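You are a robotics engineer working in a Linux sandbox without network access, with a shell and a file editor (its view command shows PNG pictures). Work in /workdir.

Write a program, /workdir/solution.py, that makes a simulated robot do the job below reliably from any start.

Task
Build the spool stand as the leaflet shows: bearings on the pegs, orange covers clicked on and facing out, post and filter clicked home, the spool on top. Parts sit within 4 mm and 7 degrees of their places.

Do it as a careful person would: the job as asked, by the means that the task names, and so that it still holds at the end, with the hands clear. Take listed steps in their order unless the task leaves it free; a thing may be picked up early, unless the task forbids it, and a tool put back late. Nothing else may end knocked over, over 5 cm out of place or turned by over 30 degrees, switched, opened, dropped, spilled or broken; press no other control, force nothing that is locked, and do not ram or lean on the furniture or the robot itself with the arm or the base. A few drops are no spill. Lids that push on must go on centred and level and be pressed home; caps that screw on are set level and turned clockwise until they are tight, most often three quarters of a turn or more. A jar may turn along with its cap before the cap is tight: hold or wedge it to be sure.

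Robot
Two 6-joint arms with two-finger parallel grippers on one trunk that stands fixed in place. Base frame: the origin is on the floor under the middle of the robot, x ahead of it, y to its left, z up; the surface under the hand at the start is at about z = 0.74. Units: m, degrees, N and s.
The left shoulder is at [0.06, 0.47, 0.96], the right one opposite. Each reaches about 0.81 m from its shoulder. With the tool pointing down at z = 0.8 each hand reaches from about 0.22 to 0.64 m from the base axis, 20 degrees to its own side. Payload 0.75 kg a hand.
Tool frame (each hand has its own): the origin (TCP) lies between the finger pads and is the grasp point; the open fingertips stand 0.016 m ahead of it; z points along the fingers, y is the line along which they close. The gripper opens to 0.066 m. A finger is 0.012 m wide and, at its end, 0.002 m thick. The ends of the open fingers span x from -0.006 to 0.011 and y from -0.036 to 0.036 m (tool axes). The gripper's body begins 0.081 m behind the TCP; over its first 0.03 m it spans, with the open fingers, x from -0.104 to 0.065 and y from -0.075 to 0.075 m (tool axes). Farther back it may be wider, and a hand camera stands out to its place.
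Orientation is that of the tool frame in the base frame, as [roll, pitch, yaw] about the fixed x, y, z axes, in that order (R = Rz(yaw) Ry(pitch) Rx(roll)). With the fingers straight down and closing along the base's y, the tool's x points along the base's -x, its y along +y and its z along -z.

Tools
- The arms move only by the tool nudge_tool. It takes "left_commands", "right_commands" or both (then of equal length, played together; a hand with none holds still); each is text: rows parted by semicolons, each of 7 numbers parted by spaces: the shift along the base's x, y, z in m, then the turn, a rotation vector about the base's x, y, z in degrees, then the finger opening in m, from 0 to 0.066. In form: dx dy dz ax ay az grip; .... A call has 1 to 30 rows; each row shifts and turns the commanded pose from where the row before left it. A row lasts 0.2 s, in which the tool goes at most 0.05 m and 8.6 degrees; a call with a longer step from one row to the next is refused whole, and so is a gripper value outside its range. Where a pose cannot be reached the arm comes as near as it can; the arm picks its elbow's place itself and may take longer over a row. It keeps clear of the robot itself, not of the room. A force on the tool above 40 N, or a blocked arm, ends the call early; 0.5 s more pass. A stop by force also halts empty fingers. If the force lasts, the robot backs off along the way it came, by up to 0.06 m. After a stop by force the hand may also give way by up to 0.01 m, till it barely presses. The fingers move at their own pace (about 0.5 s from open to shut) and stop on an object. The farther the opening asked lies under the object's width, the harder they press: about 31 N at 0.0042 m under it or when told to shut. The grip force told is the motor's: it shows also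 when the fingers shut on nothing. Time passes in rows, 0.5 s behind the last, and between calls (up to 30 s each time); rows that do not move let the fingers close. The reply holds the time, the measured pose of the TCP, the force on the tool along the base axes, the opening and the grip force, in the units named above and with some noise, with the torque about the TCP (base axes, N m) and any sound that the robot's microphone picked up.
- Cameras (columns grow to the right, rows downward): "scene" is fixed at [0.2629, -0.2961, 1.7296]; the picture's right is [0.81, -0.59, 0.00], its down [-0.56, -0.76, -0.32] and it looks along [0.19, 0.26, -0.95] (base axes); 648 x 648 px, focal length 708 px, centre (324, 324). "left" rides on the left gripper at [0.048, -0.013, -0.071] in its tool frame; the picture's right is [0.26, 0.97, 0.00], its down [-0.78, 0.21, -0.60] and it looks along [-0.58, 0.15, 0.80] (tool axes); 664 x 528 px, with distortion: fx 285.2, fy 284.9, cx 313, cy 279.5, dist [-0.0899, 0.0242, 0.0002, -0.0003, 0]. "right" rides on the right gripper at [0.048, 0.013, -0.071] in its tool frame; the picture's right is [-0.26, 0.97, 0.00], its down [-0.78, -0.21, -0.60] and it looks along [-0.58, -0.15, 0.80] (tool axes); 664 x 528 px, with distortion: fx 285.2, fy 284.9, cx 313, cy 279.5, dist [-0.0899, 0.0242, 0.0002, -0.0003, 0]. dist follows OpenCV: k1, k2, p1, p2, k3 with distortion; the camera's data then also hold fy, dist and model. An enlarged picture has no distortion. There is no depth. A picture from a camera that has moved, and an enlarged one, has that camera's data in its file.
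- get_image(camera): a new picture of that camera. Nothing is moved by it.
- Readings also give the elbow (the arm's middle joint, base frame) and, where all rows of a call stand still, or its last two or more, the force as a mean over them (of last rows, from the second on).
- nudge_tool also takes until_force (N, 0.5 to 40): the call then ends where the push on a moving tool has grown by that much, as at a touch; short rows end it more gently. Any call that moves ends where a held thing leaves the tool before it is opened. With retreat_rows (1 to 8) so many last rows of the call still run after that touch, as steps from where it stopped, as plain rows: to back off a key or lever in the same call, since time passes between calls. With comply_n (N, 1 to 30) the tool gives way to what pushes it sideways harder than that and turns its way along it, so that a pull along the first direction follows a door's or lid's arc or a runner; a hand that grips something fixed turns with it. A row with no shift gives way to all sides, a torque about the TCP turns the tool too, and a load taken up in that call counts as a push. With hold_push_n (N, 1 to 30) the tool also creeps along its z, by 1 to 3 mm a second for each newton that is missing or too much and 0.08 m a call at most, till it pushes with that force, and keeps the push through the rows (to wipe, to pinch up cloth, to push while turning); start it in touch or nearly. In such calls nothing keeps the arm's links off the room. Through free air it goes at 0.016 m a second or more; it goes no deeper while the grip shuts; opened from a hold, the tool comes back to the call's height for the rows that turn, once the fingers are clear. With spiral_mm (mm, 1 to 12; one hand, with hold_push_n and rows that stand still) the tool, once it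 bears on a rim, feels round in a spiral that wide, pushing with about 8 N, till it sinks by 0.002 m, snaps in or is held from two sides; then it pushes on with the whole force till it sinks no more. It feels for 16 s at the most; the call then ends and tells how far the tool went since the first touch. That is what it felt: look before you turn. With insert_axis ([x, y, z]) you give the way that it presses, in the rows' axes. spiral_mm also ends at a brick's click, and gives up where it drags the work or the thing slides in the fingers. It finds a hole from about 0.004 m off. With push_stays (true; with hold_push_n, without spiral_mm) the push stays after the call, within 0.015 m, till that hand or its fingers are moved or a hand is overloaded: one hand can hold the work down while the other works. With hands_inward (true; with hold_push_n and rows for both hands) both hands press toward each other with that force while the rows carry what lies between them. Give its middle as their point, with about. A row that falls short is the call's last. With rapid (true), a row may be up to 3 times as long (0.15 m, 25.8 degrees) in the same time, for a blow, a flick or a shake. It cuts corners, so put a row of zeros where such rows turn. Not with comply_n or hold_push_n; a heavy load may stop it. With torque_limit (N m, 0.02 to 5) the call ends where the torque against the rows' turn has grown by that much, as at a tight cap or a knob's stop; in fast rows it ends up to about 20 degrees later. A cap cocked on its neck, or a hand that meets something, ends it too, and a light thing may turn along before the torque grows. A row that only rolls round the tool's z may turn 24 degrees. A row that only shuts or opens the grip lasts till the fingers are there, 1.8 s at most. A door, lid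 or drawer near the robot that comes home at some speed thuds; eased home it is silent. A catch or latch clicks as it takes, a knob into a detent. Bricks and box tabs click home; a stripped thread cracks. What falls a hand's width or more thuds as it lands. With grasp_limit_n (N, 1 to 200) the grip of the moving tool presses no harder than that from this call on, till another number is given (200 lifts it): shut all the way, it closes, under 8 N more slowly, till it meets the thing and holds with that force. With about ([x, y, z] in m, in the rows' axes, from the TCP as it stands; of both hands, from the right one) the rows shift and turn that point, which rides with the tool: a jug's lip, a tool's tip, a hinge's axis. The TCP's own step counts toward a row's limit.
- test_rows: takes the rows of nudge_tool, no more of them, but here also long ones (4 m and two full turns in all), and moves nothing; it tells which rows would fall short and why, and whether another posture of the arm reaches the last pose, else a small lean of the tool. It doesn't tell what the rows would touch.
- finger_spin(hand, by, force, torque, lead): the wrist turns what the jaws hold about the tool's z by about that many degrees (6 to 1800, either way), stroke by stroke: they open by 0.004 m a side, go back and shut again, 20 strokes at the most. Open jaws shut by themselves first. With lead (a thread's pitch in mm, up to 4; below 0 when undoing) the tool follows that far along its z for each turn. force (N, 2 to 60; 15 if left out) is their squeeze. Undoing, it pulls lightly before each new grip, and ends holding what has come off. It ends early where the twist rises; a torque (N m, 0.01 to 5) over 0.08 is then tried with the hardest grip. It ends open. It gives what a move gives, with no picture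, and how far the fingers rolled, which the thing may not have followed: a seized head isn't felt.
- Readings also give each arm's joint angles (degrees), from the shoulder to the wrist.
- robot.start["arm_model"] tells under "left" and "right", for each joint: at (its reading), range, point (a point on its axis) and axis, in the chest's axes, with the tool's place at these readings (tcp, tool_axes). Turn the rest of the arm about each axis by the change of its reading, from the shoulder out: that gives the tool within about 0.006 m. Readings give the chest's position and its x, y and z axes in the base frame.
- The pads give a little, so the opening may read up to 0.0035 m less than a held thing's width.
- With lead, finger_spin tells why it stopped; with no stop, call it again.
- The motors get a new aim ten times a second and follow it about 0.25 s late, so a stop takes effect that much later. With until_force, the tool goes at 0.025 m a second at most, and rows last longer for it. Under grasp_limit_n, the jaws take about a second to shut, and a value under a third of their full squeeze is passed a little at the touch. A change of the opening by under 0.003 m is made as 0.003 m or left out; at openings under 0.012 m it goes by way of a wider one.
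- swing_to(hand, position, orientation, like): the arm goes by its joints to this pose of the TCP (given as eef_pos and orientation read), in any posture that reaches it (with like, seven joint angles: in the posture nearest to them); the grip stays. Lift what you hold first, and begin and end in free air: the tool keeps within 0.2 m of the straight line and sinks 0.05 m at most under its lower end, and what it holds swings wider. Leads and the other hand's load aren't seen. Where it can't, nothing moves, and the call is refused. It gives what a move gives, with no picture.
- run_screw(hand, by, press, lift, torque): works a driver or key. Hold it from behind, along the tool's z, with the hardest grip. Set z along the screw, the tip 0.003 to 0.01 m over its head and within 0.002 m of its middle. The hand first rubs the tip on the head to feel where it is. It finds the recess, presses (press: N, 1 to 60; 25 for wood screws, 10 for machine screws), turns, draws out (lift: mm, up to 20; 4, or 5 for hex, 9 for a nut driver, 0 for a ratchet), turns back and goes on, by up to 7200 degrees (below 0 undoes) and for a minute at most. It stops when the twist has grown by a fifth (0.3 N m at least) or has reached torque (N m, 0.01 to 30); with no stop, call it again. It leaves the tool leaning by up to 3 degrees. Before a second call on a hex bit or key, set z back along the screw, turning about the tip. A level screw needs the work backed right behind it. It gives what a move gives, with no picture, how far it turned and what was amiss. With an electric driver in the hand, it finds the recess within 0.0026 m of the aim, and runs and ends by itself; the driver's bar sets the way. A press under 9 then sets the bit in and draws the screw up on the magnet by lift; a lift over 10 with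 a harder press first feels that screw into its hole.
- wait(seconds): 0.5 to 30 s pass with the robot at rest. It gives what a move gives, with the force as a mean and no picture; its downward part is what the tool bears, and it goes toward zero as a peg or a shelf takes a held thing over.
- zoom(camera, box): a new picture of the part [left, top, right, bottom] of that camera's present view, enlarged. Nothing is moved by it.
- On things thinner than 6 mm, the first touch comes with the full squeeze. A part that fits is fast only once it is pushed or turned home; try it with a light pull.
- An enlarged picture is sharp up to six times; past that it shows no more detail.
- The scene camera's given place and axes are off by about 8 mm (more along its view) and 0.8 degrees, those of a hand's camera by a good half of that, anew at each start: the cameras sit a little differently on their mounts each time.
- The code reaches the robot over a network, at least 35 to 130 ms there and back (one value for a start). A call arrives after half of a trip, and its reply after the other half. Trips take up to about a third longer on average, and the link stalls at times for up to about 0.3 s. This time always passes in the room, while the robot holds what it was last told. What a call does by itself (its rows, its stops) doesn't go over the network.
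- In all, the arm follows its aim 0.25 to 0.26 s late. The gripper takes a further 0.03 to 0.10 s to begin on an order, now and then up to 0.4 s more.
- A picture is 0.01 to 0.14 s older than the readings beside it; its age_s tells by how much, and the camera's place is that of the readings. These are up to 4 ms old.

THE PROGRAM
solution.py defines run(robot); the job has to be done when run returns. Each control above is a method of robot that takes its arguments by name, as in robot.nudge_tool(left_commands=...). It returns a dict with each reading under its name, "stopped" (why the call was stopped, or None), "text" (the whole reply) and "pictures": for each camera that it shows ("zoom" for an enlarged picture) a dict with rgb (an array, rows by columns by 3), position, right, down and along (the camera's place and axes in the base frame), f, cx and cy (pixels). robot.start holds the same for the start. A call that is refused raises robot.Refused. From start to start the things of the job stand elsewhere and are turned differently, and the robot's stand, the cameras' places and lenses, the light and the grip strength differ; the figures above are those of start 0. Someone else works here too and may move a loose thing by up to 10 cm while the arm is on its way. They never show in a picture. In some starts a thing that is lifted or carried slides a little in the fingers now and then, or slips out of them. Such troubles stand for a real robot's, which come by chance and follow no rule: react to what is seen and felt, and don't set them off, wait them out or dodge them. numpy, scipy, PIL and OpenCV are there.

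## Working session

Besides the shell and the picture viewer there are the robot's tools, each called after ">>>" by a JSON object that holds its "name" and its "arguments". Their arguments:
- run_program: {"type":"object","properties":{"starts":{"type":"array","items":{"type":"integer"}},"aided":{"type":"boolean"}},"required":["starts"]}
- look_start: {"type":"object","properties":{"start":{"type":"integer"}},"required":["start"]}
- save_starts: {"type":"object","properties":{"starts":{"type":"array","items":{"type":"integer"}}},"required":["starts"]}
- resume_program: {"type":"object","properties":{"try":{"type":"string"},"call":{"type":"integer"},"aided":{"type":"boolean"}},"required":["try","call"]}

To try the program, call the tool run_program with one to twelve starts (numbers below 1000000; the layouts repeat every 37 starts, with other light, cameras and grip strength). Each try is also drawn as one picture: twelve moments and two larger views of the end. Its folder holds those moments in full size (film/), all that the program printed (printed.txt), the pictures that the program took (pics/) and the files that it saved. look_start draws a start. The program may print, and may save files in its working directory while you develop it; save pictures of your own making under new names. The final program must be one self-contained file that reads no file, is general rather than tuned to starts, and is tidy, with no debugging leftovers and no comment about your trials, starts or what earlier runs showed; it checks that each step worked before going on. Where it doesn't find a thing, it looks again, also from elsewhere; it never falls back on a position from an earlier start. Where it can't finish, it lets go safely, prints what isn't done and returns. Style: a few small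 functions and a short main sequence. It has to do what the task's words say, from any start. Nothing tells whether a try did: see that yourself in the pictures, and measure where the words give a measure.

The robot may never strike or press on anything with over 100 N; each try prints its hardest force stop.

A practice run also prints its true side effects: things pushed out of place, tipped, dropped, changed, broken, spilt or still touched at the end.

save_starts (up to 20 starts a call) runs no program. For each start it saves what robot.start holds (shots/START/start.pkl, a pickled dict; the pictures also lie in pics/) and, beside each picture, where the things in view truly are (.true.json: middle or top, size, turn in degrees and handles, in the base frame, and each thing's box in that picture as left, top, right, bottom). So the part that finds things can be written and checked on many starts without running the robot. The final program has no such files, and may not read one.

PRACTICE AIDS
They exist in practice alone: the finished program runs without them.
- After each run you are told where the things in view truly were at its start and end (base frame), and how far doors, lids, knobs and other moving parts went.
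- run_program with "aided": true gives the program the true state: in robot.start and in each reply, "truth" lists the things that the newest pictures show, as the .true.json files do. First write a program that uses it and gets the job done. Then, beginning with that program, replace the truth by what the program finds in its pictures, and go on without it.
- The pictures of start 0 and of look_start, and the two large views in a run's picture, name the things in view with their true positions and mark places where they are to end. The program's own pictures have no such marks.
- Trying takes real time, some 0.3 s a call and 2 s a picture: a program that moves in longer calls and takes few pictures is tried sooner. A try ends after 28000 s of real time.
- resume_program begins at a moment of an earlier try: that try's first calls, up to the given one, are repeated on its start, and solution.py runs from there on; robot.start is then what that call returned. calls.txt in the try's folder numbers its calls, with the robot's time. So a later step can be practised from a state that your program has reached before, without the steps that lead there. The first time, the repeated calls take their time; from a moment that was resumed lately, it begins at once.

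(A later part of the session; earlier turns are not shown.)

```bash
cd /workdir && cat src/h_arm.py src/i_cell.py
```

```text
# -------------------------------------------------------------------- arms

# How far each joint's aim has to lead it before it moves, and how far a move of it then scatters.
PLAY = np.array([0.15, 0.8, 0.4, 0.16, 0.18, 0.12])
SCATTER = np.array([0.1, 0.13, 0.2, 0.13, 0.2, 0.2])
# Degrees that each joint gives per N m.
SOFTNESS = np.array([1.3, 0.22, 0.25, 0.6, 0.45, 1.0])
DETOURS = [(0, 0), (0, 40), (0, 90), (0, 160), (120, 40), (0, 240)]


class Arm:
    """One arm with its gripper and camera. Poses and joint angles are the true ones, as far as known."""

    def __init__(self, cell, name, side):
        self.cell, self.name, self.side = cell, name, side
        self.offsets = self.usual_offsets = np.zeros(6)
        self.held = self.grasp = self.table_colour = None
        self.opening, self.doubt = 66, 1.0
        self.read(cell.robot.start)
        self.aim = self.reading - sag(side, self.q)
        self.lens = {key: value for key, value in cell.robot.start['pictures'][name].items() if key != 'rgb'}
        self.mount = inv(self.pose) @ facing(self.lens['along'], self.lens['down'], 1000 * self.lens['position'])

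    def read(self, reply):
        axes = Rotation.from_euler('xyz', reply[self.name + '_orientation'], degrees=True).as_matrix()
        self.reading = backward(self.side, pose(1000 * np.array(reply[self.name + '_eef_pos']), axes))
        self.width, self.force = 1000 * reply[self.name + '_width'], np.array(reply[self.name + '_ft_force'])
        if self.held:
            self.held.pose = self.pose @ inv(self.grasp.tool)

    @property
    def q(self):
        return self.reading + self.offsets

    @property
    def pose(self):
        return forward(self.side, self.q)

    @property
    def other(self):
        return next(arm for arm in self.cell.arms if arm is not self)

    def correct(self, seen):
        """Take over the tool's pose as it was seen; that holds till the arm travels on."""
        self.offsets, self.doubt = backward(self.side, seen) - self.reading, 0.25
        if self.held:
            self.grasp = self.grasp.slipped(inv(self.held.pose) @ self.pose)

    def bodies(self, q=None):
        """Hand, forearm and what is held, now or at other joint angles."""
        chain = links(self.side, self.q if q is None else q)
        load = [Body(self.held.shape, chain[-1] @ inv(self.grasp.tool))] if self.held else []
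        return [*hand(chain[-1], self.width), Body(WRIST, chain[3]), *load]

    def send(self, aims, rest=1):
        """Lead the motors' aim through these joint angles; gives the last reply."""
        rows = []
        for aim in aims:
            for q in np.linspace(self.aim, aim, int(abs(aim - self.aim).max() / 4) + 2)[1:]:
                step = gap(forward(self.side, self.aim), forward(self.side, q))
                parts = int(max(norm(step[:3]) / 45, norm(step[3:]) / 8)) + 1
                rows += [step / parts] * parts
                self.aim = q
        rows = [' '.join(f'{v:.6f}' for v in (*row[:3] / 1000, *row[3:], self.opening / 1000)) for row in rows + [np.zeros(6)] * rest]
        for k in range(0, len(rows), 30):
            reply = self.cell.robot.nudge_tool(**{self.name + '_commands': ';'.join(rows[k:k + 30])})
            for arm in self.cell.arms:
                arm.read(reply)
            self.cell.snaps += any(sound in reply['text'] for sound in ('snap', 'click'))
            if reply['stopped']:
                self.aim = self.reading - sag(self.side, self.q)
                raise Trouble(f'the {self.name} arm was stopped: {reply["stopped"]}')
        if self.held and abs(self.width + 1 - self.grasp.width) > 4:
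            raise Trouble(f'the {self.held.shape.name} has slipped in the {self.name} hand')
        return reply

    def follow(self, stops, learn=1.0):
        """Go through these joint angles, leading each joint by its play, and learn from the miss."""
        aims, q = [], self.q
        for stop in stops:
            lead = PLAY * np.sign(np.round(stop - q, 2))
            aims += [q + lead, stop + lead]
            q = stop
        reply = self.send([aim - self.offsets - sag(self.side, aim) for aim in aims])
        self.aim = self.aim + learn * (lead != 0) * np.clip(self.q - q, -3, 3)
        return reply

    def slide(self, goal, learn=0.6):
        """Take the tool to a pose on a straight line."""
        start, step = self.pose, gap(self.pose, goal)
        n = int(max(norm(step[:3]) / 30, norm(step[3:]) / 10)) + 1
        return self.follow([backward(self.side, moved(start, step * (k + 1) / n)) for k in range(n)], learn)

    def settle(self, goal, tolerance, tries=8, spot=SAME, weights=np.diag([1, 1, 1, 0.6, 0.6, 0.6]), learn=0.4):
        """Bring a spot that rides with the tool close to a pose, each time with as few joints as will do."""
        for _ in range(tries):
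            miss = weights @ gap(self.pose @ spot, goal)
            if norm(miss) < tolerance:
                return True
            J = weights @ np.array([gap(self.pose @ spot, forward(self.side, self.q + 0.01 * e) @ spot) for e in np.eye(6)]).T / 0.01
            options = []
            for used in itertools.product((0, 1), repeat=6):
                step = np.linalg.solve((J * used).T @ (J * used) + 0.05 * np.eye(6), (J * used).T @ miss)
                options.append((norm(miss - J @ step) ** 2 + norm(J * used * SCATTER) ** 2, step))
            self.follow([self.q + min(options[1:], key=lambda o: o[0])[1]], learn)
        return norm(weights @ gap(self.pose @ spot, goal)) < tolerance

    def bear_down(self, goal, spot, force):
        """Keep the tool at a pose and lead each joint so that a spot that rides with it presses straight down."""
        q = backward(self.side, goal)
        heights = np.array([(forward(self.side, q + step) @ spot)[2, 3] for step in np.eye(7, 6)])
        torques = force * np.degrees(heights[6] - heights[:6]) / 1000
        self.send([q - self.offsets - sag(self.side, q) + SOFTNESS * torques + PLAY * np.clip(torques, -1, 1)])

    def travel(self, goal):
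        """Take the tool to a pose through free air, over what is in the way."""
        obstacles = self.cell.obstacles(self.held) + self.other.bodies()
        ends = self.q, backward(self.side, goal)
        at_ends = min(free - 0.3 * abs(free) - 1 for q in ends for free in [room(self.bodies(q), obstacles, 40)])
        for margin, detours in itertools.product((25, 12), sorted(itertools.product(DETOURS, repeat=2), key=np.sum)):
            between = [np.clip(backward(self.side, pose([0, -self.side * aside, up]) @ T), *LIMITS.T)
                       for (aside, up), T in zip(detours, (self.pose, goal)) if up]
            stops = [ends[0], *between, ends[1]]
            path = np.vstack([np.linspace(a, b, int(norm((b - a) * [1, 1, 1, 0.4, 0.4, 0.25]) / 1.5) + 2) for a, b in zip(stops, stops[1:])])
            if all(room(self.bodies(q), obstacles, 30) >= min(margin, at_ends) for q in np.r_[path[3::7], path]):
                self.offsets, self.doubt = self.usual_offsets, 1.0
                return self.follow(stops[1:])
        raise Trouble(f'the {self.name} arm has no free way')

    def grip(self, opening):
        self.opening = opening
        return self.send([], rest=3)

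    def picture(self, points=None):
        """An undistorted picture, enlarged on some points."""
        frame = [0, 0, 664, 528]
        if points is not None:
            local = apply(inv(self.pose @ self.mount), points)
            rays = np.clip(local[:, :2] / np.maximum(local[:, 2:], 10), -1.3, 1.3)
            r2 = (rays ** 2).sum(1, keepdims=True)
            pixels = self.lens['f'] * rays * (1 + self.lens['dist'][0] * r2 + self.lens['dist'][1] * r2 ** 2)
            middle = np.clip((pixels.min(0) + pixels.max(0)) / 2 + [self.lens['cx'], self.lens['cy']], 40, [624, 488])
            half = np.maximum(np.ptp(pixels, axis=0) / 2 + 4, 55)
            frame = np.clip(np.r_[middle - half, middle + half], 0, frame[2:] * 2).astype(int).tolist()
        return self.cell.robot.zoom(camera=self.name, box=frame)['pictures']['zoom']

    def learn_camera(self, pictures):
        """Learn the camera's tint from the table, and its true place from the open fingers."""
        self.table_colour = np.median(np.vstack([picture['rgb'][20:200].reshape(-1, 3) for picture in pictures[:2]]), 0)
        views = [View(picture, self.table_colour, self.mount, inv(self.mount), fingers(66)) for picture in pictures]
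        own = Body(fingers(round(self.width)), SAME)
        own.pose = pose(align(views[0], [own], 14)[1])
        fit(views, [own], [Group([own], SAME, [6, 6, 6, 0.4, 0.4, 0.4])], 6)
        self.mount = inv(own.pose) @ self.mount

    def view(self, picture, reading):
        at = forward(self.side, reading + self.offsets) @ self.mount
        view = View(picture, self.table_colour, at, self.mount, fingers(round(self.width)))
        view.arm, view.reading = self, reading
        return view

    def look(self, points=None):
        return self.view(self.picture(points), self.reading)


# -------------------------------------------------------------------- cell

STOCK = {BASE: 1, SPOOL: 1, LEAFLET: 1, RACK: 1, FRAME: 2, COVER: 2, FILTER: 1, BEARING: 4, POST: 1}
CARRIERS = {SPOOL: CHOCK, HELD_POST: HOLDER}
POSTS = [(330, 130, 1020), (280, 170, 980, -10), (420, 110, 980, 30), (400, 320, 1060, 30), (310, 380, 1000)]
FAR_POSTS = [(380, 0, 1000, 10), (520, 220, 1000, 20), (450, 520, 1020, 20), (270, 520, 1000, -5)]
# How a part may have slid or turned between the pads, as steps along and about the tool's axes, the likelier ones first.
SLIPS = [sign * size * np.eye(6)[axis] for axis, size in [
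    (4, 8), (4, 16), (2, 4), (0, 5), (5, 9), (3, 9), (4, 27), (4, 40), (4, 55), (4, 70)] for sign in (1, -1)]


def looking_down(side, x, y, z, pitch=3):
    return pose([x, -side * y, z]) @ turn(-pitch * Y) @ facing(-Z, Y)


def around(body, margin):
    return apply(body.pose, box(*zip(body.shape.low - margin, body.shape.high + margin)))


def fit_load(arm, views, others):
    """Find how the held part sits in the fingers, even if it has slipped; gives the group in which it may move on."""
    part, pads = arm.held, arm.pose @ PADS
    last = gap(SAME, inv(PADS) @ inv(arm.grasp.tool) @ arm.grasp.squared() @ PADS)
    part.pose = arm.pose @ inv(arm.grasp.squared())
    group = Group([part], pads, [2, 0.3, 2, 0.7, 6, 0.7])
    best_fit(views, part, group, [last, *SLIPS], others)
    return group


class Cell:
    """The robot and what it knows of the things on the table."""

    def __init__(self, robot):
        self.robot = robot
        self.arms = [Arm(self, 'left', -1), Arm(self, 'right', 1)]
        self.things, self.fixed, self.snaps = [], [STAND], 0
        self.base = Seat(BASE, None, SAME)
        self.seats = leaflet_steps(self.base)

    def arm(self, side):
        return self.arms[side > 0]

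    def obstacles(self, *apart_from):
        return [body for body in self.things + self.fixed if body not in apart_from]

    def stand(self):
        """The base and all that is on it."""
        return [seat.part for seat in [self.base, *self.seats] if seat.part]

    def park(self, arm):
        spot = looking_down(arm.side, 290, 400, 1040)
        if norm(gap(arm.pose, spot)) > 15:
            arm.opening = arm.opening if arm.held else 66
            arm.travel(spot)

    def look_round(self, arm, posts):
        """Views of the table from one hand; the first ones also show its camera's tint and true place."""
        shots = []
        for post in posts:
            arm.travel(looking_down(arm.side, *post))
            shots.append((arm.picture(), arm.reading))
        if arm.table_colour is None:
            arm.learn_camera([picture for picture, _ in shots])
        self.park(arm)
        return [arm.view(picture, reading) for picture, reading in shots]

    def survey(self, farther=False):
        """Look over the whole table and bring the list of things up to date."""
        for arm in self.arms:
            self.park(arm)
        views = [view for arm in self.arms for view in self.look_round(arm, POSTS + FAR_POSTS * farther)]
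        calibrate(self.arms, views, 0.1 if self.things else 1)
        if self.base.part:
            self.follow_stand(views)
        if any(arm.held for arm in self.arms):
            return
        for body in self.loose(*STOCK):
            if body.shape is not LEAFLET and confirm(views, body, self.obstacles(body)) < body.shape.sure:
                self.things.remove(body)
        for usual, kind in itertools.product((True, False), STOCK):
            if self.missing(kind) and (usual or kind.pinches):
                self.search(views, kind, usual)
        self.base.part = self.base.part or next(iter(self.loose(BASE)), None)
        if self.fixed == [STAND] and self.loose(COVER) and self.loose(FRAME):
            leftmost = max(body.middle[1] for body in self.things if body.shape is not LEAFLET)
            self.fixed.append(Body(NEIGHBOUR, pose((leftmost + 110) * Y)))

    def follow_stand(self, views):
        """Find the base again, and see whether the last part put on it is still there."""
        base, *parts = self.stand()
        before = base.pose
        if confirm(views, base, self.obstacles(base)) < BASE.sure:
            base.pose = next((body.pose for share, body in find(views, BASE, BASE.rests, self.fixed) if share > BASE.sure), before)
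        shift_all(parts, base.pose @ inv(before))

    def missing(self, kind):
        return STOCK[kind] - sum(body.shape is kind for body in self.things)

    def look_closer(self, views, body):
        """An enlarged view of a thing from the post that showed it best."""
        best = max((Edges(view, body, self.obstacles()) for view in views), key=lambda e: e.scale * (e.count / (e.whole + 1)) ** 2).view
        self.park(best.arm.other)
        best.arm.travel(best.pose @ inv(best.mount))
        return best.arm.look(around(body, 20))

    def search(self, views, kind, usual):
        """Note the missing things of a kind that lie in the usual way, or else in any way; small ones get a closer look."""
        sought = HELD_POST if usual and kind is POST else kind

        def known():
            return [body for body in self.obstacles() if body.shape is not CARRIERS.get(sought)]
        for share, body in find(views, sought, sought.rests[:1 if usual else None], known())[:self.missing(kind) + 2]:
            if self.missing(kind) and sought.radius < 70:
                share, body = recognise(self.look_closer(views, body), views, body, known())
            if self.missing(kind) and share > (0.5 if sought.radius < 70 else sought.sure):
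                self.note(body, usual)

    def note(self, body, usual):
        if usual and body.shape in CARRIERS:
            carrier = CARRIERS[body.shape]
            at = body.pose if carrier is HOLDER else facing(Z, body.pose[:3, 2], [*body.pose[:2, 3], TABLE])
            self.things = [thing for thing in self.things if thing.shape is not carrier] + [Body(carrier, at)]
        self.things.append(Body(POST, body.pose @ pose(5.5 * Z)) if body.shape is HELD_POST else body)

    def loose(self, *kinds):
        taken = self.stand() + [arm.held for arm in self.arms]
        return [body for body in self.things if body.shape in kinds and body not in taken]

    def observe(self, eyes, groups, points, reach):
        """Look at some points with one or both hands, and correct the groups, the hands and what they hold."""
        views = [arm.look(points) for arm in eyes]
        tips = [Body(view.fingers, arm.pose) for arm, view in zip(eyes, views)]
        loads = [arm.held for arm in eyes if arm.held]
        bodies = [*dict.fromkeys(body for group in groups for body in group.members), *loads]
        palms = {arm: Body(PALM, arm.pose) for arm in self.arms}
        others = [*self.obstacles(*bodies), *tips, *palms.values()]
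        for arm, view in zip(eyes, views):
            if arm.held:
                groups = [*groups, fit_load(arm, [view, *(other for other in views if other is not view and reach < 5)], others)]
        for arm, view, tip in zip(eyes, views, tips):
            own = [body for body in (view, tip, palms[arm], arm.held) if body]
            groups = [*groups, Group(own, arm.pose, arm.doubt * np.array([5, 5, 5, 2, 2, 2]))]
            for width in (reach, 8) if reach > 16 else [reach]:
                groups[-1].shift(-align(view, [body for body in bodies if body not in own], width, bodies + others)[1])
        edges = fit(views, bodies + tips * (reach < 5), groups, min(reach, 5), others)
        for arm, tip in zip(eyes, tips):
            arm.correct(tip.pose)
        return edges
```

```bash
cd /workdir && cat src/j_skills.py src/k_main.py
```

```text
# ------------------------------------------------------------------ skills

def check_hold(arm):
    """Look how the part really sits in the fingers."""
    if support(arm.cell.observe([arm], [], around(arm.held, 8), 2), arm.held) < 0.35:
        raise Trouble(f'the {arm.held.shape.name} sits askew in the {arm.name} hand')


def withdraw(arm, opening):
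    """Open the fingers and take them straight back."""
    arm.held = None
    arm.grip(min(66, opening))
    arm.slide(backed(arm.pose, 45))


def sight_part(arm, part, reach):
    """Look at a part that is in the other hand or lies loose; gives the share of it that this hand's view bears out."""
    cell = arm.cell
    if part is arm.other.held:
        edges = cell.observe([arm, arm.other], [], around(part, reach + 15), reach)
    else:
        both = [part] + [holder for holder in cell.loose(HOLDER) if norm(holder.pose[:3, 3] - part.pose[:3, 3]) < 15]
        points = np.vstack([around(body, reach + 3) for body in both])
        edges = cell.observe([arm], [Group(both, pose(part.middle), [6, 6, 0.5, 0.5, 0.5, 6])], points, reach)
    return support([e for e in edges if e.view.arm is arm], part)


def approach(arm, part, grasp):
    """Bring the open fingers to a part by sight."""
    arm.opening = grasp.opening
    arm.travel(backed(grasp.on(part), 50))
    for distance, reach, tries in ((22, 18, 2), (0, 5, 3), (0, 2, 6)):
        if sight_part(arm, part, reach) < 0.35:
            if part is not arm.other.held:
                arm.cell.things.remove(part)
            raise Trouble(f'the {part.shape.name} is not where it was')
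        goal = backed(grasp.on(part), distance)
        if norm(gap(arm.pose, goal)[:3]) > 4:
            arm.slide(goal)
        if norm(gap(arm.pose, goal)[:3]) > 9:
            raise Trouble(f'the {arm.name} hand is held up on its way to the {part.shape.name}')
        arm.settle(goal, 1.2, tries)


def take(arm, part, grasp):
    approach(arm, part, grasp)
    arm.grip(0)
    if grasp.twist and arm.width > grasp.width + 2:
        arm.held, arm.grasp = part, Grasp(inv(part.pose) @ arm.pose, arm.width + 1)
    if abs(arm.width + 1 - grasp.width) > 3:
        raise Trouble(f'the grip on the {part.shape.name} missed')
    arm.held, arm.grasp = part, Grasp(grasp.tool, grasp.width)


def pick(arm, part, grasp):
    arm.cell.park(arm.other)
    take(arm, part, grasp)
    arm.slide(pose(20 * Z) @ arm.pose)
    arm.slide(pose(35 * Z) @ arm.pose)
    check_hold(arm)


def hand_over(giver, grasp):
    cell, taker, part = giver.cell, giver.other, giver.held
    cell.park(taker)
    giver.travel(meeting(part.shape, giver.side, giver.grasp, grasp, cell.obstacles(part))[1] @ giver.grasp.tool)
    take(taker, part, grasp)
    withdraw(giver, giver.grasp.opening)
    cell.park(giver)
    check_hold(taker)


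def set_down(arm):
    """Put the held part on a free spot of the table, as nearly at rest as the grasp allows."""
    part, own, options = arm.held, inv(arm.grasp.tool), []
    for pitch, yaw in itertools.product(range(-60, 61, 15), range(-90, 91, 45)):
        T = turn(yaw * Z) @ turn(pitch * Y) @ facing(-Z, Y)
        foot, lowest = bottom([Body(part.shape, T @ own)]), bottom([Body(part.shape, T @ own), *hand(T, 66)])
        tilt = min(angle((T @ own @ twin)[2, :3], rest[2, :3]) + 5 * k
                   for k, rest in enumerate(part.shape.rests) for twin in part.shape.twins)
        for x, y in itertools.product(range(300, 520, 30), range(-420, 300, 30)):
            spot = pose([x, y, TABLE + 2 - lowest]) @ T
            options.append((posture(arm.side, spot) + (tilt + foot - lowest) / 10 + np.hypot(x - 380, y) / 200, spot))
    spot = choose(cheapest(options, lambda T: crowding(clearance(
        [Body(part.shape, T @ own), *hand(T, 66)], arm.cell.obstacles(part), 80) / 10), 1), f'set the {part.shape.name} down')
    arm.cell.park(arm.other)
    arm.travel(pose(45 * Z) @ spot)
    arm.slide(spot)
    withdraw(arm, arm.grasp.opening)


def drag(cell, part):
    """Drag a part that can't be gripped where it lies to a freer place that is easier to reach."""
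    side, T, way = choose(drags(part, cell.obstacles(part)), f'pick up a {part.shape.name}')
    arm, touch = cell.arm(side), Grasp(inv(part.pose) @ T, 0)
    touch.opening = 0
    cell.park(arm.other)
    approach(arm, part, touch)
    start = arm.pose
    for depth in range(4, 13, 2):
        arm.slide(pose(-depth * Z) @ start, 0)
        if arm.force[2] > 12:
            break
    for step in (way - depth * Z, way + 40 * Z):
        arm.slide(pose(step) @ start, 0)
    raise Trouble(f'the {part.shape.name} had to be dragged within reach first')


def pick_one(cell, seat, choices):
    """Pick up the easiest part for a seat, but first one that has fallen onto the base."""
    holds = {part: {side: picks(side, part, choices, cell.obstacles(part)) for side in (1, -1)} for part in cell.loose(seat.kind)}
    if not holds:
        raise Trouble(f'a {seat.kind.name} is not in sight')
    ease = {part: min(own[0][0] if own else 99 for own in holds[part].values()) for part in holds}
    part = min(holds, key=lambda part: ease[part] + 2 * clearance([part], [cell.base.part], 9))
    if ease[part] > (9 + 10 * seat.drags if bottom([part]) < TABLE + 3 else 50):
        seat.drags += 1
        drag(cell, part)
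    plain = sorted(((own[0][0], (side, own[0][1])) for side, own in holds[part].items() if own), key=lambda o: o[0])
    side, grasp, *_ = route(holds[part], choices, seat, cell.obstacles(part))[1] or choose(plain, f'pick up a {seat.kind.name}')
    seat.tried.append(grasp)
    pick(cell.arm(side), part, grasp)


def fetch(cell, seat):
    """Get a part into a hand, in a grasp that suits its seat; gives that hand."""
    choices = seat.choices()
    if not any(arm.held for arm in cell.arms):
        pick_one(cell, seat, choices)
    for _ in range(5):
        arm = next(arm for arm in cell.arms if arm.held)
        way = route({arm.side: [(0, arm.grasp)]}, choices, seat, cell.obstacles(arm.held))[1]
        if way is None:
            break
        if way[2] is None:
            return arm
        seat.tried.append(way[2])
        hand_over(arm, way[2])
    set_down(next(arm for arm in cell.arms if arm.held))
    raise Trouble(f'the {seat.kind.name} has to be taken in another way')


def watch(arm, seat):
    """Take the free hand's camera to where it sees a seat well, and from another side than the working hand's."""
    cell, worker = arm.cell, arm.other
    ready = Body(seat.kind, seat.goal(seat.depth + 2))
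    tool = ready.pose @ worker.grasp.tool
    working = [body for T in (tool, backed(tool, 60), seat.goal() @ worker.grasp.tool) for body in hand(T, worker.width)]
    middle, others = seat.goal(seat.depth / 2)[:3, 3], cell.obstacles(worker.held, seat.on.part)
    own_ray = unit(middle - (tool @ worker.mount)[:3, 3])
    options = []
    for heading, slope, distance in itertools.product(range(0, 360, 15), (15, 27, 40), (210, 280, 360, 450)):
        ray = (turn(heading * Z) @ turn(slope * Y))[:3, 0]
        T = facing(ray, -Z, middle - distance * ray) @ turn(15 * arm.side * Z) @ inv(arm.mount)
        options.append((strain(arm.side, T) + 3 * (ray @ own_ray) ** 2 + distance / 200, T))

    def extra_cost(T):
        return 8 * hidden(ready, (T @ arm.mount)[:3, 3], others + working[:2]) + crowding(room(hand(T, 66), others + working, 50) - 35)
    arm.opening = 66
    arm.travel(choose(cheapest(options, extra_cost, 1), f'watch the {seat.kind.name}'))


def loose_stand(cell, spread=4):
    """The ways in which the stand and the parts on it may have moved."""
    groups = [Group(cell.stand(), cell.base.part.pose, [spread, spread, 0, 0, 0, spread / 2])]
    for seat in cell.seats:
        if seat.part and (seat.kind is FRAME or not seat.done):
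            groups.append(Group([seat.part, *(s.part for s in cell.seats if s.on is seat and s.part)], seat.part.pose, seat.play))
            if seat.done:
                groups[-1].total = off = gap(SAME, inv(seat.goal()) @ seat.part.pose)
                groups[-1].move(np.clip(off / seat.play, -2.5, 2.5) * seat.play - off)
    return groups


def sight_stand(arm, spread, points, reach):
    """Look with one hand at where the stand is."""
    cell = arm.cell
    if support(cell.observe([arm], loose_stand(cell, spread), points, reach), cell.base.part) < 0.3:
        raise Trouble('the base is not where it was')


def offer(arm, seat):
    """Bring the held part close in front of its seat, with the other hand watching."""
    cell, part = arm.cell, arm.held
    twins = [(0, arm.grasp.twin(twin)) for twin in part.shape.twins]
    arm.grasp = choose(placings(arm.side, twins, seat, cell.obstacles(part), 1), f'offer the {part.shape.name}')
    part.pose = arm.pose @ inv(arm.grasp.tool)
    cell.park(arm.other)
    arm.travel(pose(45 * Z) @ seat.goal(seat.depth + 8) @ arm.grasp.tool)
    sight_stand(arm, 8, None, 20)
    watch(arm.other, seat)
    arm.slide(seat.goal(seat.depth + 6) @ arm.grasp.tool)
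    sight_stand(arm.other, 0.5, around(cell.base.part, 30), 36)


def gauge(arm, seat, part, reach):
    """Look with both hands at how a part stands to its seat; gives how far it is out and aside."""
    points = np.r_[around(part, reach + 4), around(Body(seat.kind, seat.goal()), reach + 12)]
    if support(arm.cell.observe([arm, arm.other], loose_stand(arm.cell), points, reach), part) < 0.3:
        raise Trouble(f'the {seat.kind.name} is not where it should be')
    return seat.miss(part)


def aim_at(arm, seat, out, tolerance, tries):
    lever = max(0.4, np.radians(seat.kind.radius))
    way = seat.on.part.pose[:3, 2]
    weights = np.diag([1, 1, 1, lever, lever, lever])
    weights[:3, :3] -= 0.5 * np.outer(way, way)
    lifted = max(0, seat.on.miss(seat.on.part)[0] - 0.7) if seat.on.kind is FRAME else 0
    arm.settle(pose(-lifted * Z) @ seat.goal(out), tolerance, tries, inv(arm.grasp.tool), weights, 0.4 if max(out, seat.miss(arm.held)[0]) > seat.depth + 0.4 else 0.1)


def start_in(arm, seat):
    """Line the held part up with its seat and feed it in by small steps, till the cameras show that it stays in."""
    inside, depths = 0, []
    for step in range(30):
        out, aside = gauge(arm, seat, arm.held, 3 if step else 4)
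        inside, depths = inside + 1 if out < seat.bite and aside < 1.6 else 0, [*depths, out]
        if inside > 1 and out < depths[-2] + 0.15:
            return
        if out > seat.depth + 4.5 or aside > 3:
            arm.slide(seat.goal(seat.depth + 3) @ arm.grasp.tool)
            aim_at(arm, seat, seat.depth + 3, 1, 4)
        elif aside > (1.0 if out > seat.depth + 2 else 1.6):
            aim_at(arm, seat, seat.depth + 0.5, 0.7, 6)
        elif not inside and step > 1 and np.ptp(depths[-3:]) < 0.5:
            aim_at(arm, seat, out + 1.5, 0.6, 5)
        else:
            aim_at(arm, seat, max(-2, out - max(2.5, seat.depth - out)), 0.8, 2)
    raise Trouble(f'the {seat.kind.name} does not go in')


def press(arm, seat):
    """Push the held part straight down, harder and harder, till it snaps in."""
    for _ in range(3):
        arm.slide(seat.goal(2) @ arm.grasp.tool, 0)
        gauge(arm, seat, arm.held, 3)
        for force in range(4, 40, 4):
            arm.bear_down(seat.goal() @ arm.grasp.tool, inv(arm.grasp.tool), force)
            if arm.cell.snaps:
                return arm.slide(arm.pose, 0)
            if norm(arm.force) > 33:
                break
    raise Trouble(f'the {seat.kind.name} does not snap in')


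def place(arm, seat):
    """Put the held part into its seat and let go of it, still pushing lightly so that it doesn't come loose."""
    part = arm.held
    offer(arm, seat)
    arm.cell.snaps = 0
    try:
        start_in(arm, seat)
        if seat.kind in (POST, FILTER):
            press(arm, seat)
    except Trouble:
        arm.slide(seat.goal(seat.depth + 8) @ arm.grasp.tool)
        raise
    seat.part = part
    withdraw(arm, arm.grasp.width + (13 if seat.kind is COVER else 8))


def check_seated(arm, seat):
    """Make sure that a part that was let go is in its seat; if not, it counts as loose again."""
    try:
        out, aside = gauge(arm, seat, seat.part, 4)
        if out > seat.stop + 3 or aside > 3:
            raise Trouble(f'the {seat.kind.name} has not stayed in its seat')
    except Trouble:
        seat.part = None
        raise


def pinches(cell, seat, x, places):
    """Pinch a frame together with the part on its peg at x, at each (aside, deep) in turn; gives the widths.

    The stand is too light to push against, so the force has to stay between the fingers.
    """
    frame, part = seat.on.part, seat.part
    options = [(posture(arm.side, frame.pose @ tips @ inv(PADS)), (arm, tips))
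               for arm in cell.arms for swing in range(-60, 61, 15) for sign in (1, -1)
               for tips in [pose(x * X) @ turn(swing * Z) @ facing(-Y, sign * Z)]]
    arm, tips = choose(cheapest(options, lambda o: access(
        o[0].side, frame.pose @ o[1] @ inv(PADS), 40, cell.obstacles(*cell.stand())), 1), f'pinch the {seat.kind.name}')
    cell.park(arm.other)
    thick = apply(inv(frame.pose) @ part.pose, part.shape.corners)[:, 2].max()
    arm.opening = thick + 12

    def tool(aside, deep):
        return frame.pose @ pose((thick / 2 - 1) * Z) @ tips @ pose([aside - 3.6, 0, deep - 16])
    arm.travel(tool(0, -42))
    sight_stand(arm, 4, around(frame, 30), 12)
    arm.slide(tool(0, -18))
    for aside, deep in places:
        sight_stand(arm, 4, around(frame, 15), 4)
        arm.slide(tool(aside, -7))
        arm.slide(tool(aside, deep))
        arm.settle(tool(aside, deep), 1, 3)
        arm.grip(0)
        thick = arm.width + 1
        arm.grip(thick + 13)
        arm.slide(backed(arm.pose, 7 + deep))
        yield arm, thick


def squeeze_bearing(cell, seat):
    """Pinch a bearing flush with its peg's tip, then walk it home with pinches left and right of the peg."""
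    for arm, thick in pinches(cell, seat, seat.at[0, 3], [(0, 4)] + [(10.5, 0), (-10.5, 0)] * 5):
        seat.part.pose = seat.goal(max(0, thick - 14.2))
        if thick < 14.8:
            break
    arm.slide(backed(arm.pose, 40))
    if thick < 11:
        seat.part = None
    if not 11 < thick < 16:
        raise Trouble('the bearing is not home on its peg')


def squeeze_cover(cell, seat):
    """Pinch a cover midway between its pegs till it snaps on."""
    cell.snaps = 0
    for arm, thick in pinches(cell, seat, 0, [(0, 4), (0, 2), (0, 7), (12, 4), (-12, 4)]):
        if thick < 24.6 or cell.snaps:
            break
    arm.slide(backed(arm.pose, 40))
    if thick < 22:
        seat.part = None
    if not 22 < thick < 25.1:
        raise Trouble('the cover has not snapped on')


# -------------------------------------------------------------------- main

def mount(cell, seat):
    """Do what is left to do for one seat."""
    if not seat.part:
        arm = fetch(cell, seat)
        place(arm, seat)
        check_seated(arm, seat)
    if seat.kind is BEARING:
        squeeze_bearing(cell, seat)
    if seat.kind is COVER:
        squeeze_cover(cell, seat)
    if seat.kind is not FRAME:
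        seat.part.pose = seat.goal()
    seat.done = True


def free_hands(cell, keep):
    """Take the hands clear after a trouble; a part stays in a hand only if it is to be kept and sits well."""
    for arm in sorted(cell.arms, key=lambda arm: bool(arm.held)):
        with contextlib.suppress(Trouble):
            arm.grip(arm.opening)
        if not arm.held or arm.width < 3 or arm.other.held:
            withdraw(arm, arm.width + 12 if arm.opening == 0 else arm.opening)
            continue
        arm.grasp.width = arm.width + 1
        arm.slide(pose(40 * Z) @ arm.pose)
        with contextlib.suppress(Trouble):
            if keep:
                check_hold(arm)
                continue
        set_down(arm)


def persist(cell, step, *subjects, tries=8):
    """Try a step till it works, with a fresh look over the table after each failure."""
    for attempt in range(tries):
        try:
            if attempt:
                free_hands(cell, keep=attempt % 3)
                cell.survey(farther=any(map(cell.missing, STOCK)))
            step(cell, *subjects)
            return True
        except (Trouble, cell.robot.Refused) as trouble:
            print(f'Trying again: {trouble}.')
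    return False


def take_stock(cell):
    if not cell.things:
        cell.survey()
    for kind in filter(cell.missing, STOCK):
        raise Trouble(f'a {kind.name} is not in sight')


def run(robot):
    cell = Cell(robot)
    persist(cell, take_stock, tries=3)
    if cell.base.part:
        all(persist(cell, mount, seat) for seat in cell.seats if not seat.done)
    with contextlib.suppress(Trouble, robot.Refused):
        if any(arm.held for arm in cell.arms):
            free_hands(cell, keep=False)
    for arm in cell.arms:
        with contextlib.suppress(Trouble, robot.Refused):
            cell.park(arm)
    left = [seat.kind.name for seat in cell.seats if not seat.done]
    print(f'Not done: {", ".join(left)}.' if left else 'The spool stand is built.')
```

```bash
cd /workdir && cat src/b_shapes.py src/d_vision.py
```

```text
# ------------------------------------------------------------------ shapes

def box(x, y, z):
    """Corners of a box; a single number stands for the range from minus to plus it."""
    return np.array(list(itertools.product(*[(-r, r) if np.isscalar(r) else r for r in (x, y, z)])), float)


def rectangle(x, y, z):
    return box(x, y, [z])[[0, 1, 3, 2]]


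def ring(radius, z, x=0.0, sides=36):
    a = np.linspace(0, 2 * np.pi, sides, endpoint=False)
    return np.c_[x + radius * np.cos(a), radius * np.sin(a), np.full(sides, z)]


def drum(radius, z, x=0.0, sides=36):
    return np.vstack([ring(radius, h, x, sides) for h in z])


def along_edges(edges, spacing):
    """Rows of point, direction and whatever else is known of an edge, at even steps along each."""
    rows = []
    for a, b, *known in edges:
        n = max(1, round(norm(b - a) / spacing))
        rows.append(np.c_[a + np.outer((np.arange(n) + 0.5) / n, b - a), [np.hstack([unit(b - a), *known])] * n])
    return np.vstack(rows)


class Shape:
    """Convex solids (colour, corners) with flat marks on them (colour, outline, normal)."""

    def __init__(self, solids, marks=(), spacing=1.5):
        self.colours = np.array([item[0] for item in [*solids, *marks]])
        self.corners = np.vstack([corners for _, corners in solids])
        self.low, self.high = self.corners.min(0), self.corners.max(0)
        self.middle = (self.low + self.high) / 2
        self.radius = norm(self.corners - self.middle, axis=1).max()
        self.planes, edges = [], []
        for k, (_, corners) in enumerate(solids):
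            hull = ConvexHull(corners)
            normals = hull.equations[:, :3]
            self.planes.append(np.unique(hull.equations.round(4), axis=0))
            edges += [(*corners[np.delete(hull.simplices[i], side)], normals[i], normals[j], normals[i] + normals[j], k)
                      for (i, side), j in np.ndenumerate(hull.neighbors) if j > i and normals[i] @ normals[j] < 0.9999]
        self.skin = np.r_[self.corners, along_edges(edges, 2 * spacing)[:, :3]]
        for k, (_, outline, normal) in enumerate(marks, len(solids)):
            edges += [(a, b, normal, normal, unit(a - outline.mean(0)), k) for a, b in zip(outline, np.roll(outline, 1, 0))]
        rows = along_edges(edges, spacing)
        for k, planes in enumerate(self.planes):
            buried = (rows[:, :3] @ planes[:, :3].T + planes[:, 3]).max(1) < 0.05
            rows = rows[~buried | (rows[:, -1] == k) | (rows[:, -1] >= len(solids))]
        self.points, self.tangents, self.n1, self.n2, self.outward = np.split(rows[:, :-1], 5, axis=1)
        self.colour, self.printed = self.colours[rows[:, -1].astype(int)], rows[:, -1] >= len(solids)

    def distance(self, points, limit):
        """How near the points come to the solids (own axes), at most the limit."""
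        near = points[((points > self.low - limit) & (points < self.high + limit)).all(1)]
        if not len(near):
            return limit
        return min(limit, *((near @ planes[:, :3].T + planes[:, 3]).max(1).min() for planes in self.planes))

    def hides(self, eye, points):
        """Which points lie behind one of the solids as seen from the eye (own axes)."""
        hidden = np.zeros(len(points), bool)
        rays = points - eye
        ends = 1 - 0.6 / norm(rays, axis=1)
        for planes in self.planes:
            height = planes[:, :3] @ eye + planes[:, 3] + 0.05
            slope = rays @ planes[:, :3].T
            t = -height / np.where(abs(slope) < 1e-9, 1e-9, slope)
            enter = np.where(slope < 0, t, 0).max(1, initial=0)
            hidden |= (height.max() > 0) & (enter < np.minimum(np.where(slope >= 0, t, 1).min(1, initial=1), ends))
        return hidden


class Body:
    """A shape at a pose."""

    def __init__(self, shape, at=None):
        self.shape, self.pose = shape, at

    @property
    def middle(self):
        return apply(self.pose, self.shape.middle)


def shift_all(bodies, change):
    for body in bodies:
        body.pose = change @ body.pose


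def clearance(these, those, limit):
    """The least distance between two sets of bodies, at most the limit."""
    for a, b in itertools.product(these, those):
        if norm(a.middle - b.middle) < a.shape.radius + b.shape.radius + limit:
            T = inv(a.pose) @ b.pose
            limit = b.shape.distance(apply(inv(T), a.shape.skin), a.shape.distance(apply(T, b.shape.skin), limit))
            if limit < 0:
                break
    return limit


# ------------------------------------------------------------------ vision

# Hue, tolerance and least chroma of each colour, where the table counts as neutral.
HUES = {'red': (26, 14, 0.12), 'orange': (52, 12, 0.14), 'wood': (85, 38, 0.035), 'green': (173, 20, 0.15),
        'teal': (211, 19, 0.13), 'grey': (250, 45, 0.025), 'purple': (290, 18, 0.12)}


def ramp(x, low, high):
    return np.clip((x - low) / (high - low), 0, 1)


class View:
    """A picture without distortion, with the pose of its camera and the fingers in front of it."""

    def __init__(self, picture, table_colour, at, mount, fingers):
        self.rgb = np.float32(picture['rgb'] / table_colour)
        self.soft = cv2.GaussianBlur(self.rgb, (0, 0), 0.7)
        self.f, self.centre = picture['f'], np.array([picture['cx'], picture['cy']]) - 0.5
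        self.size = np.array(self.rgb.shape[1::-1])
        self.pose, self.mount, self.fingers = at, mount, fingers
        self.maps = {}

    def project(self, points):
        local = apply(inv(self.pose), points)
        depth = np.maximum(local[..., 2:], 1.0)
        return self.f * local[..., :2] / depth + self.centre, depth[..., 0]

    def onto(self, pixel, height):
        """Where the ray through a pixel comes down to this height."""
        ray = self.pose[:3, :3] @ np.r_[(pixel - self.centre) / self.f, 1]
        return self.pose[:3, 3] + ray * (height - self.pose[2, 3]) / min(ray[2], -1e-3)

    def likeness(self, colour):
        """How much each pixel looks like a colour, from 0 to 1."""
        if colour not in self.maps:
            rgb = self.soft
            if colour == 'grey':
                rgb = rgb / (cv2.medianBlur(np.uint8(np.clip(rgb, 0, 1.7) * 150), 121) / 150 + 0.01)
            r, g, b = np.moveaxis(rgb / (rgb.sum(2, keepdims=True) + 0.15), 2, 0)
            chroma = (r - g) / 2 ** 0.5 + 1j * (r + g - 2 * b) / 6 ** 0.5
            lit = ramp(self.soft.max(2), 0.25, 0.4)
            if colour in HUES:
                hue, tolerance, least = HUES[colour]
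                off = abs(np.angle(chroma * np.exp(-1j * np.radians(hue)), deg=True))
                like = ramp(off / tolerance, 1.3, 0.7) * ramp(abs(chroma) / least, 0.5, 1) * (lit if least < 0.1 else 1)
                like = np.maximum(like, 0.5 * self.likeness('pale')) if colour == 'wood' else like
            elif colour == 'black':
                like = ramp(rgb.max(2), 0.7, 0.4)
            elif colour == 'pale':
                like = ramp(abs(chroma), 0.14, 0.09) * lit
            elif colour in ('white', 'dull'):
                like = self.likeness('pale') * (ramp(rgb[..., 2], -0.3, 1.35) if colour == 'white' else ramp(rgb[..., 0], 1.3, 0.5))
            else:
                like = 1 - self.likeness('red') if colour == 'steel' else np.ones_like(lit)
            self.maps[colour] = np.float32(like)
        return self.maps[colour]


def sample(image, spots):
    return cv2.remap(image, np.float32(spots), None, cv2.INTER_LINEAR, borderMode=cv2.BORDER_REPLICATE)


def in_front(view, body, others):
    """Those of the others that may hide some of a body."""
    eye = view.pose[:3, 3]
    ray = body.middle - eye
    return [other for other in others for way in [other.middle - eye]
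            if norm(way - ray * np.clip(way @ ray / (ray @ ray), 0, 1)) < other.shape.radius + body.shape.radius]


class Edges:
    """The edge points of a body that a view should show."""

    def __init__(self, view, body, others=()):
        self.view, self.body, shape = view, body, body.shape
        rays = unit(apply(inv(body.pose), view.pose[:3, 3]) - shape.points)
        c1, c2 = (rays * shape.n1).sum(1), (rays * shape.n2).sum(1)
        crease = (np.minimum(c1, c2) > 0.1) & (((shape.n1 * shape.n2).sum(1) < 0.85) | shape.printed)
        index = np.flatnonzero(((c1 * c2 < 0) & ~shape.printed | crease) & (shape.colour != ''))
        self.whole = len(index)
        world = apply(body.pose, shape.points[index])
        pixel, depth = view.project(world)
        shown = ((pixel > 3) & (pixel < view.size - 4)).all(1) & (depth > 15)
        for other in {body, *in_front(view, body, [*others, Body(view.fingers, view.pose @ inv(view.mount))])}:
            back = inv(other.pose)
            shown[shown] = ~other.shape.hides(apply(back, view.pose[:3, 3]), apply(back, world[shown]))
        index, world, self.pixel = index[shown], world[shown], pixel[shown]
        self.points, self.colour, self.count = shape.points[index], shape.colour[index], len(index)
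        self.border = (~crease | shape.printed)[index] & (self.colour != 'any')
        self.scale = view.f / np.median(depth[shown]) if self.count else 1.0
        self.along, outward = (unit(view.project(world + 0.1 * v[index] @ body.pose[:3, :3].T)[0] - self.pixel)
                               for v in (shape.tangents, shape.outward))
        self.normal = self.along[:, ::-1] * [1, -1]
        self.normal *= np.where((self.normal * outward).sum(1) < 0, -1, 1)[:, None]

    def likeness(self, spots, chosen=slice(None)):
        """How much the picture has each point's own colour at that point's row of spots."""
        like = np.zeros(spots.shape[:2], np.float32)
        for colour in set(self.colour[chosen]):
            own = self.colour[chosen] == colour
            like[own] = sample(self.view.likeness(colour), spots[own])
        return like

    def contrast(self, shifts, step):
        """The mean contrast across the borders for each of some shifts across the picture."""
        chosen = np.flatnonzero(self.border)[::1 + self.border.sum() // 90]
        sides = [np.float32(self.pixel[chosen, None] + self.scale * (shifts + way * step * self.normal[chosen, None])) for way in (-1, 1)]
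        inner, outer = (self.likeness(side, chosen) for side in sides)
        change = np.square(np.subtract(*(sample(self.view.soft, side) for side in sides))) @ np.ones(3, np.float32)
        least = np.where(self.colour[chosen, None] == 'steel', 0, -1)
        return (np.maximum(inner - outer, least) + 0.5 * inner * outer * change / (change + 0.15 ** 2)).mean(0)

    def scan(self, reach):
        """Note the picture's edges within reach of each point."""
        self.step = step = max(1.0, reach * self.scale / 14)
        n = max(5, int(reach * self.scale / step)) + 4
        offsets = step * np.arange(-n, n + 1)
        spots = self.pixel[:, None] + offsets[:, None] * self.normal[:, None]
        soft = cv2.GaussianBlur(self.view.rgb, (0, 0), 0.8 * step)
        strip = np.mean([sample(soft, spots + k * step * self.along[:, None]) for k in (-1.5, 0, 1.5)], 0)
        slope = norm(strip[:, 2:] - strip[:, :-2], axis=2)
        before, peak, after = slope[:, 1:-3], slope[:, 2:-2], slope[:, 3:-1]
        self.offsets = offsets[3:-3] + step * np.clip((after - before) / (4 * peak - 2 * before - 2 * after + 1e-6), -0.5, 0.5)
        like = self.likeness(spots)
        inner, outer = like[:, :-6], like[:, 6:]
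        self.strength = (peak > before) * (peak >= after) * peak ** 2 / (peak ** 2 + 0.06 ** 2) * inner * np.where(
            self.border[:, None], 1 - 0.6 * outer, 0.5 * outer)
        return self

    def match(self, width):
        """For each point: where it is, how far its edge lies off, a weight, and the direction of that."""
        view = self.view
        world = apply(self.body.pose, self.points)
        pixel, depth = view.project(world)
        off = self.offsets - ((pixel - self.pixel) * self.normal).sum(1)[:, None]
        weights = self.strength * np.exp(-0.5 * (off / max(width * self.scale, 0.8 * self.step)) ** 2)
        total = weights.sum(1)
        slant = -((pixel - view.centre) * self.normal).sum(1) / view.f
        off = (weights * off).sum(1) / (total + 1e-9) * depth / view.f
        return world, off, total / (total + 0.25), np.c_[self.normal, slant] @ view.pose[:3, :3].T

    def found(self):
        """How many of the border points lie on an edge of the picture."""
        return int(np.sum(self.match(0.3)[2][self.border] > 0.4))


class Group:
    """Bodies and views that move as one; the spread is how far they may be off along and about the pivot's axes."""

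    def __init__(self, members, pivot, spread):
        self.members, self.pivot, self.total = members, pivot, np.zeros(6)
        self.prior = (np.asarray(spread, float) + 1e-4) ** -2

    def move(self, step):
        self.total = self.total + step
        shift_all(self.members, self.pivot @ moved(SAME, step) @ inv(self.pivot))

    def shift(self, way):
        self.move(np.r_[way @ self.pivot[:3, :3], 0, 0, 0])

    def slopes(self, edges, points, directions):
        """How each kind of move takes edge points along their directions, as their view sees it."""
        axes, sign = self.pivot[:3, :3], (edges.body in self.members) - (edges.view in self.members)
        return sign * np.c_[directions @ axes, np.radians(np.cross(points - self.pivot[:3, 3], directions)) @ axes]


def fit(views, bodies, groups, reach, others=()):
    """Move the groups till the bodies' edges lie on the pictures' edges; gives the matched edges."""
    prior = np.concatenate([group.prior for group in groups])
    while True:
        edges = [Edges(view, body, [*bodies, *others]) for view in views for body in bodies
                 if any((body in group.members) != (view in group.members) for group in groups)]
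        edges = [e.scan(reach) for e in edges if e.count]
        for width in reach * np.array([0.6, 0.6, 0.45, 0.45, 0.3, 0.3, 0.2, 0.2]):
            H, g = np.diag(prior), -prior * np.concatenate([group.total for group in groups])
            for e in edges:
                world, off, weight, direction = e.match(width)
                J = np.hstack([group.slopes(e, world, direction) for group in groups])
                weight = weight / (0.15 + 1.0 / e.scale + 0.3 * width) ** 2
                H += J.T @ (J * weight[:, None])
                g += J.T @ (weight * off)
            for group, step in zip(groups, np.linalg.solve(H, g).reshape(-1, 6)):
                group.move(step)
        if reach < 1.3:
            return edges
        reach /= 2


def support(edges, body, doubt=5):
    """The share of a body's border that the pictures bear out."""
    own = [e for e in edges if e.body is body]
    return sum(e.found() for e in own) / (sum(e.border.sum() for e in own) + doubt)


def merit(edges):
    """A score by which to choose between fits: it gains with each edge point that is found and loses with each other."""
    return sum((e.match(0.3)[2] - 0.35).sum() for e in edges)


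def best_fit(views, body, group, starts, others):
    """Fit a body from one starting step after another till the views bear it out well, and keep the best fit."""
    first, results = body.pose, []
    for start in starts:
        body.pose, group.total = first, np.zeros(6)
        group.move(start)
        group.shift(align(views[0], [body], 4, others)[1])
        edges = fit(views, [body], [group], 2, others)
        results.append((merit(edges) - 3 * (group.prior @ group.total ** 2) ** 0.5, support(edges, body), body.pose, group.total))
        _, share, body.pose, group.total = max(results, key=lambda r: r[0])
        if share > 0.8 - 0.02 * len(results):
            return


def align(view, bodies, reach, others=()):
    """The shift of bodies across the picture at which their colours suit it best, as (contrast, shift)."""
    edges = [e for body in bodies for e in [Edges(view, body, [*bodies, *others])] if e.border.sum() > 7]
    if not edges:
        return 0.0, np.zeros(3)
    shifts = np.stack(np.meshgrid(*[np.linspace(-reach, reach, 17)] * 2), 2).reshape(-1, 2)
    contrast = np.average([e.contrast(shifts, max(1.0, reach / 8)) for e in edges], 0, [e.border.sum() ** 0.5 for e in edges])
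    best = np.argmax(contrast - 0.03 * norm(shifts, axis=1) / reach)
    return contrast[best], view.pose[:3, :2] @ shifts[best]


def ground(spot, known):
    """How far over the table the base or the rack would hold a thing at this spot."""
    for body in known:
        own = apply(inv(body.pose), spot)
        if body.shape in SHELVES and ((body.shape.low < own) & (own < body.shape.high))[:2].all():
            return SHELVES[body.shape]
    return 0


def resting(view, kind, rests, pixel, point, known):
    """For each way of lying, the poses at all headings at which a point of a thing shows at a pixel."""
    for rest, height in itertools.product(rests, (0, *SHELVES.values())):
        own = apply(rest, point)
        spot = view.onto(pixel, own[2] + height)
        if ground(spot, known) == height:
            yield [turn(yaw * Z, spot) @ pose(spot - own) @ rest for yaw in kind.yaws]


def patches(view, kind, rests, known):
    """The resting poses of a kind at the patches of its colour that have about its size."""
    colour, point, size = kind.clue
    _, _, stats, centres = cv2.connectedComponentsWithStats(np.uint8(view.likeness(colour) > 0.5))
    for area, centre in zip(stats[1:, 4], centres[1:]):
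        for guesses in resting(view, kind, rests, centre, point, known) if area > 12 else []:
            spot = apply(guesses[0], point)
            width = area ** 0.5 * view.project(spot)[1] / view.f
            taken = any(other.shape.distance(apply(inv(other.pose), [spot]), 5) < 1 for other in known)
            if 0.45 < width / size < 1.8 and 200 < spot[0] < 850 and -780 < spot[1] < 430 and not taken:
                yield guesses


def sightings(view, kind, places, spread, known=(), count=1):
    """The matched edges of a thing for the headings at which it suits each of some places best."""
    reach = np.clip(0.5 * kind.radius, 8, kind.clue[2])
    for guesses in places:
        contrast, shifts = zip(*(align(view, [Body(kind, guess)], reach, known) for guess in guesses))
        peaks = np.flatnonzero(contrast >= np.maximum(0.1, np.maximum(np.roll(contrast, 1), np.roll(contrast, -1))))
        for k in sorted(peaks, key=lambda k: -contrast[k])[:count]:
            middle = apply(guesses[k], kind.middle)
            body = Body(kind, pose(view.onto(view.project(middle + shifts[k])[0], middle[2]) - middle) @ guesses[k])
            yield from fit([view], [body], [Group([body], pose(body.middle), spread)], max(3, kind.radius / 7), known)
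```

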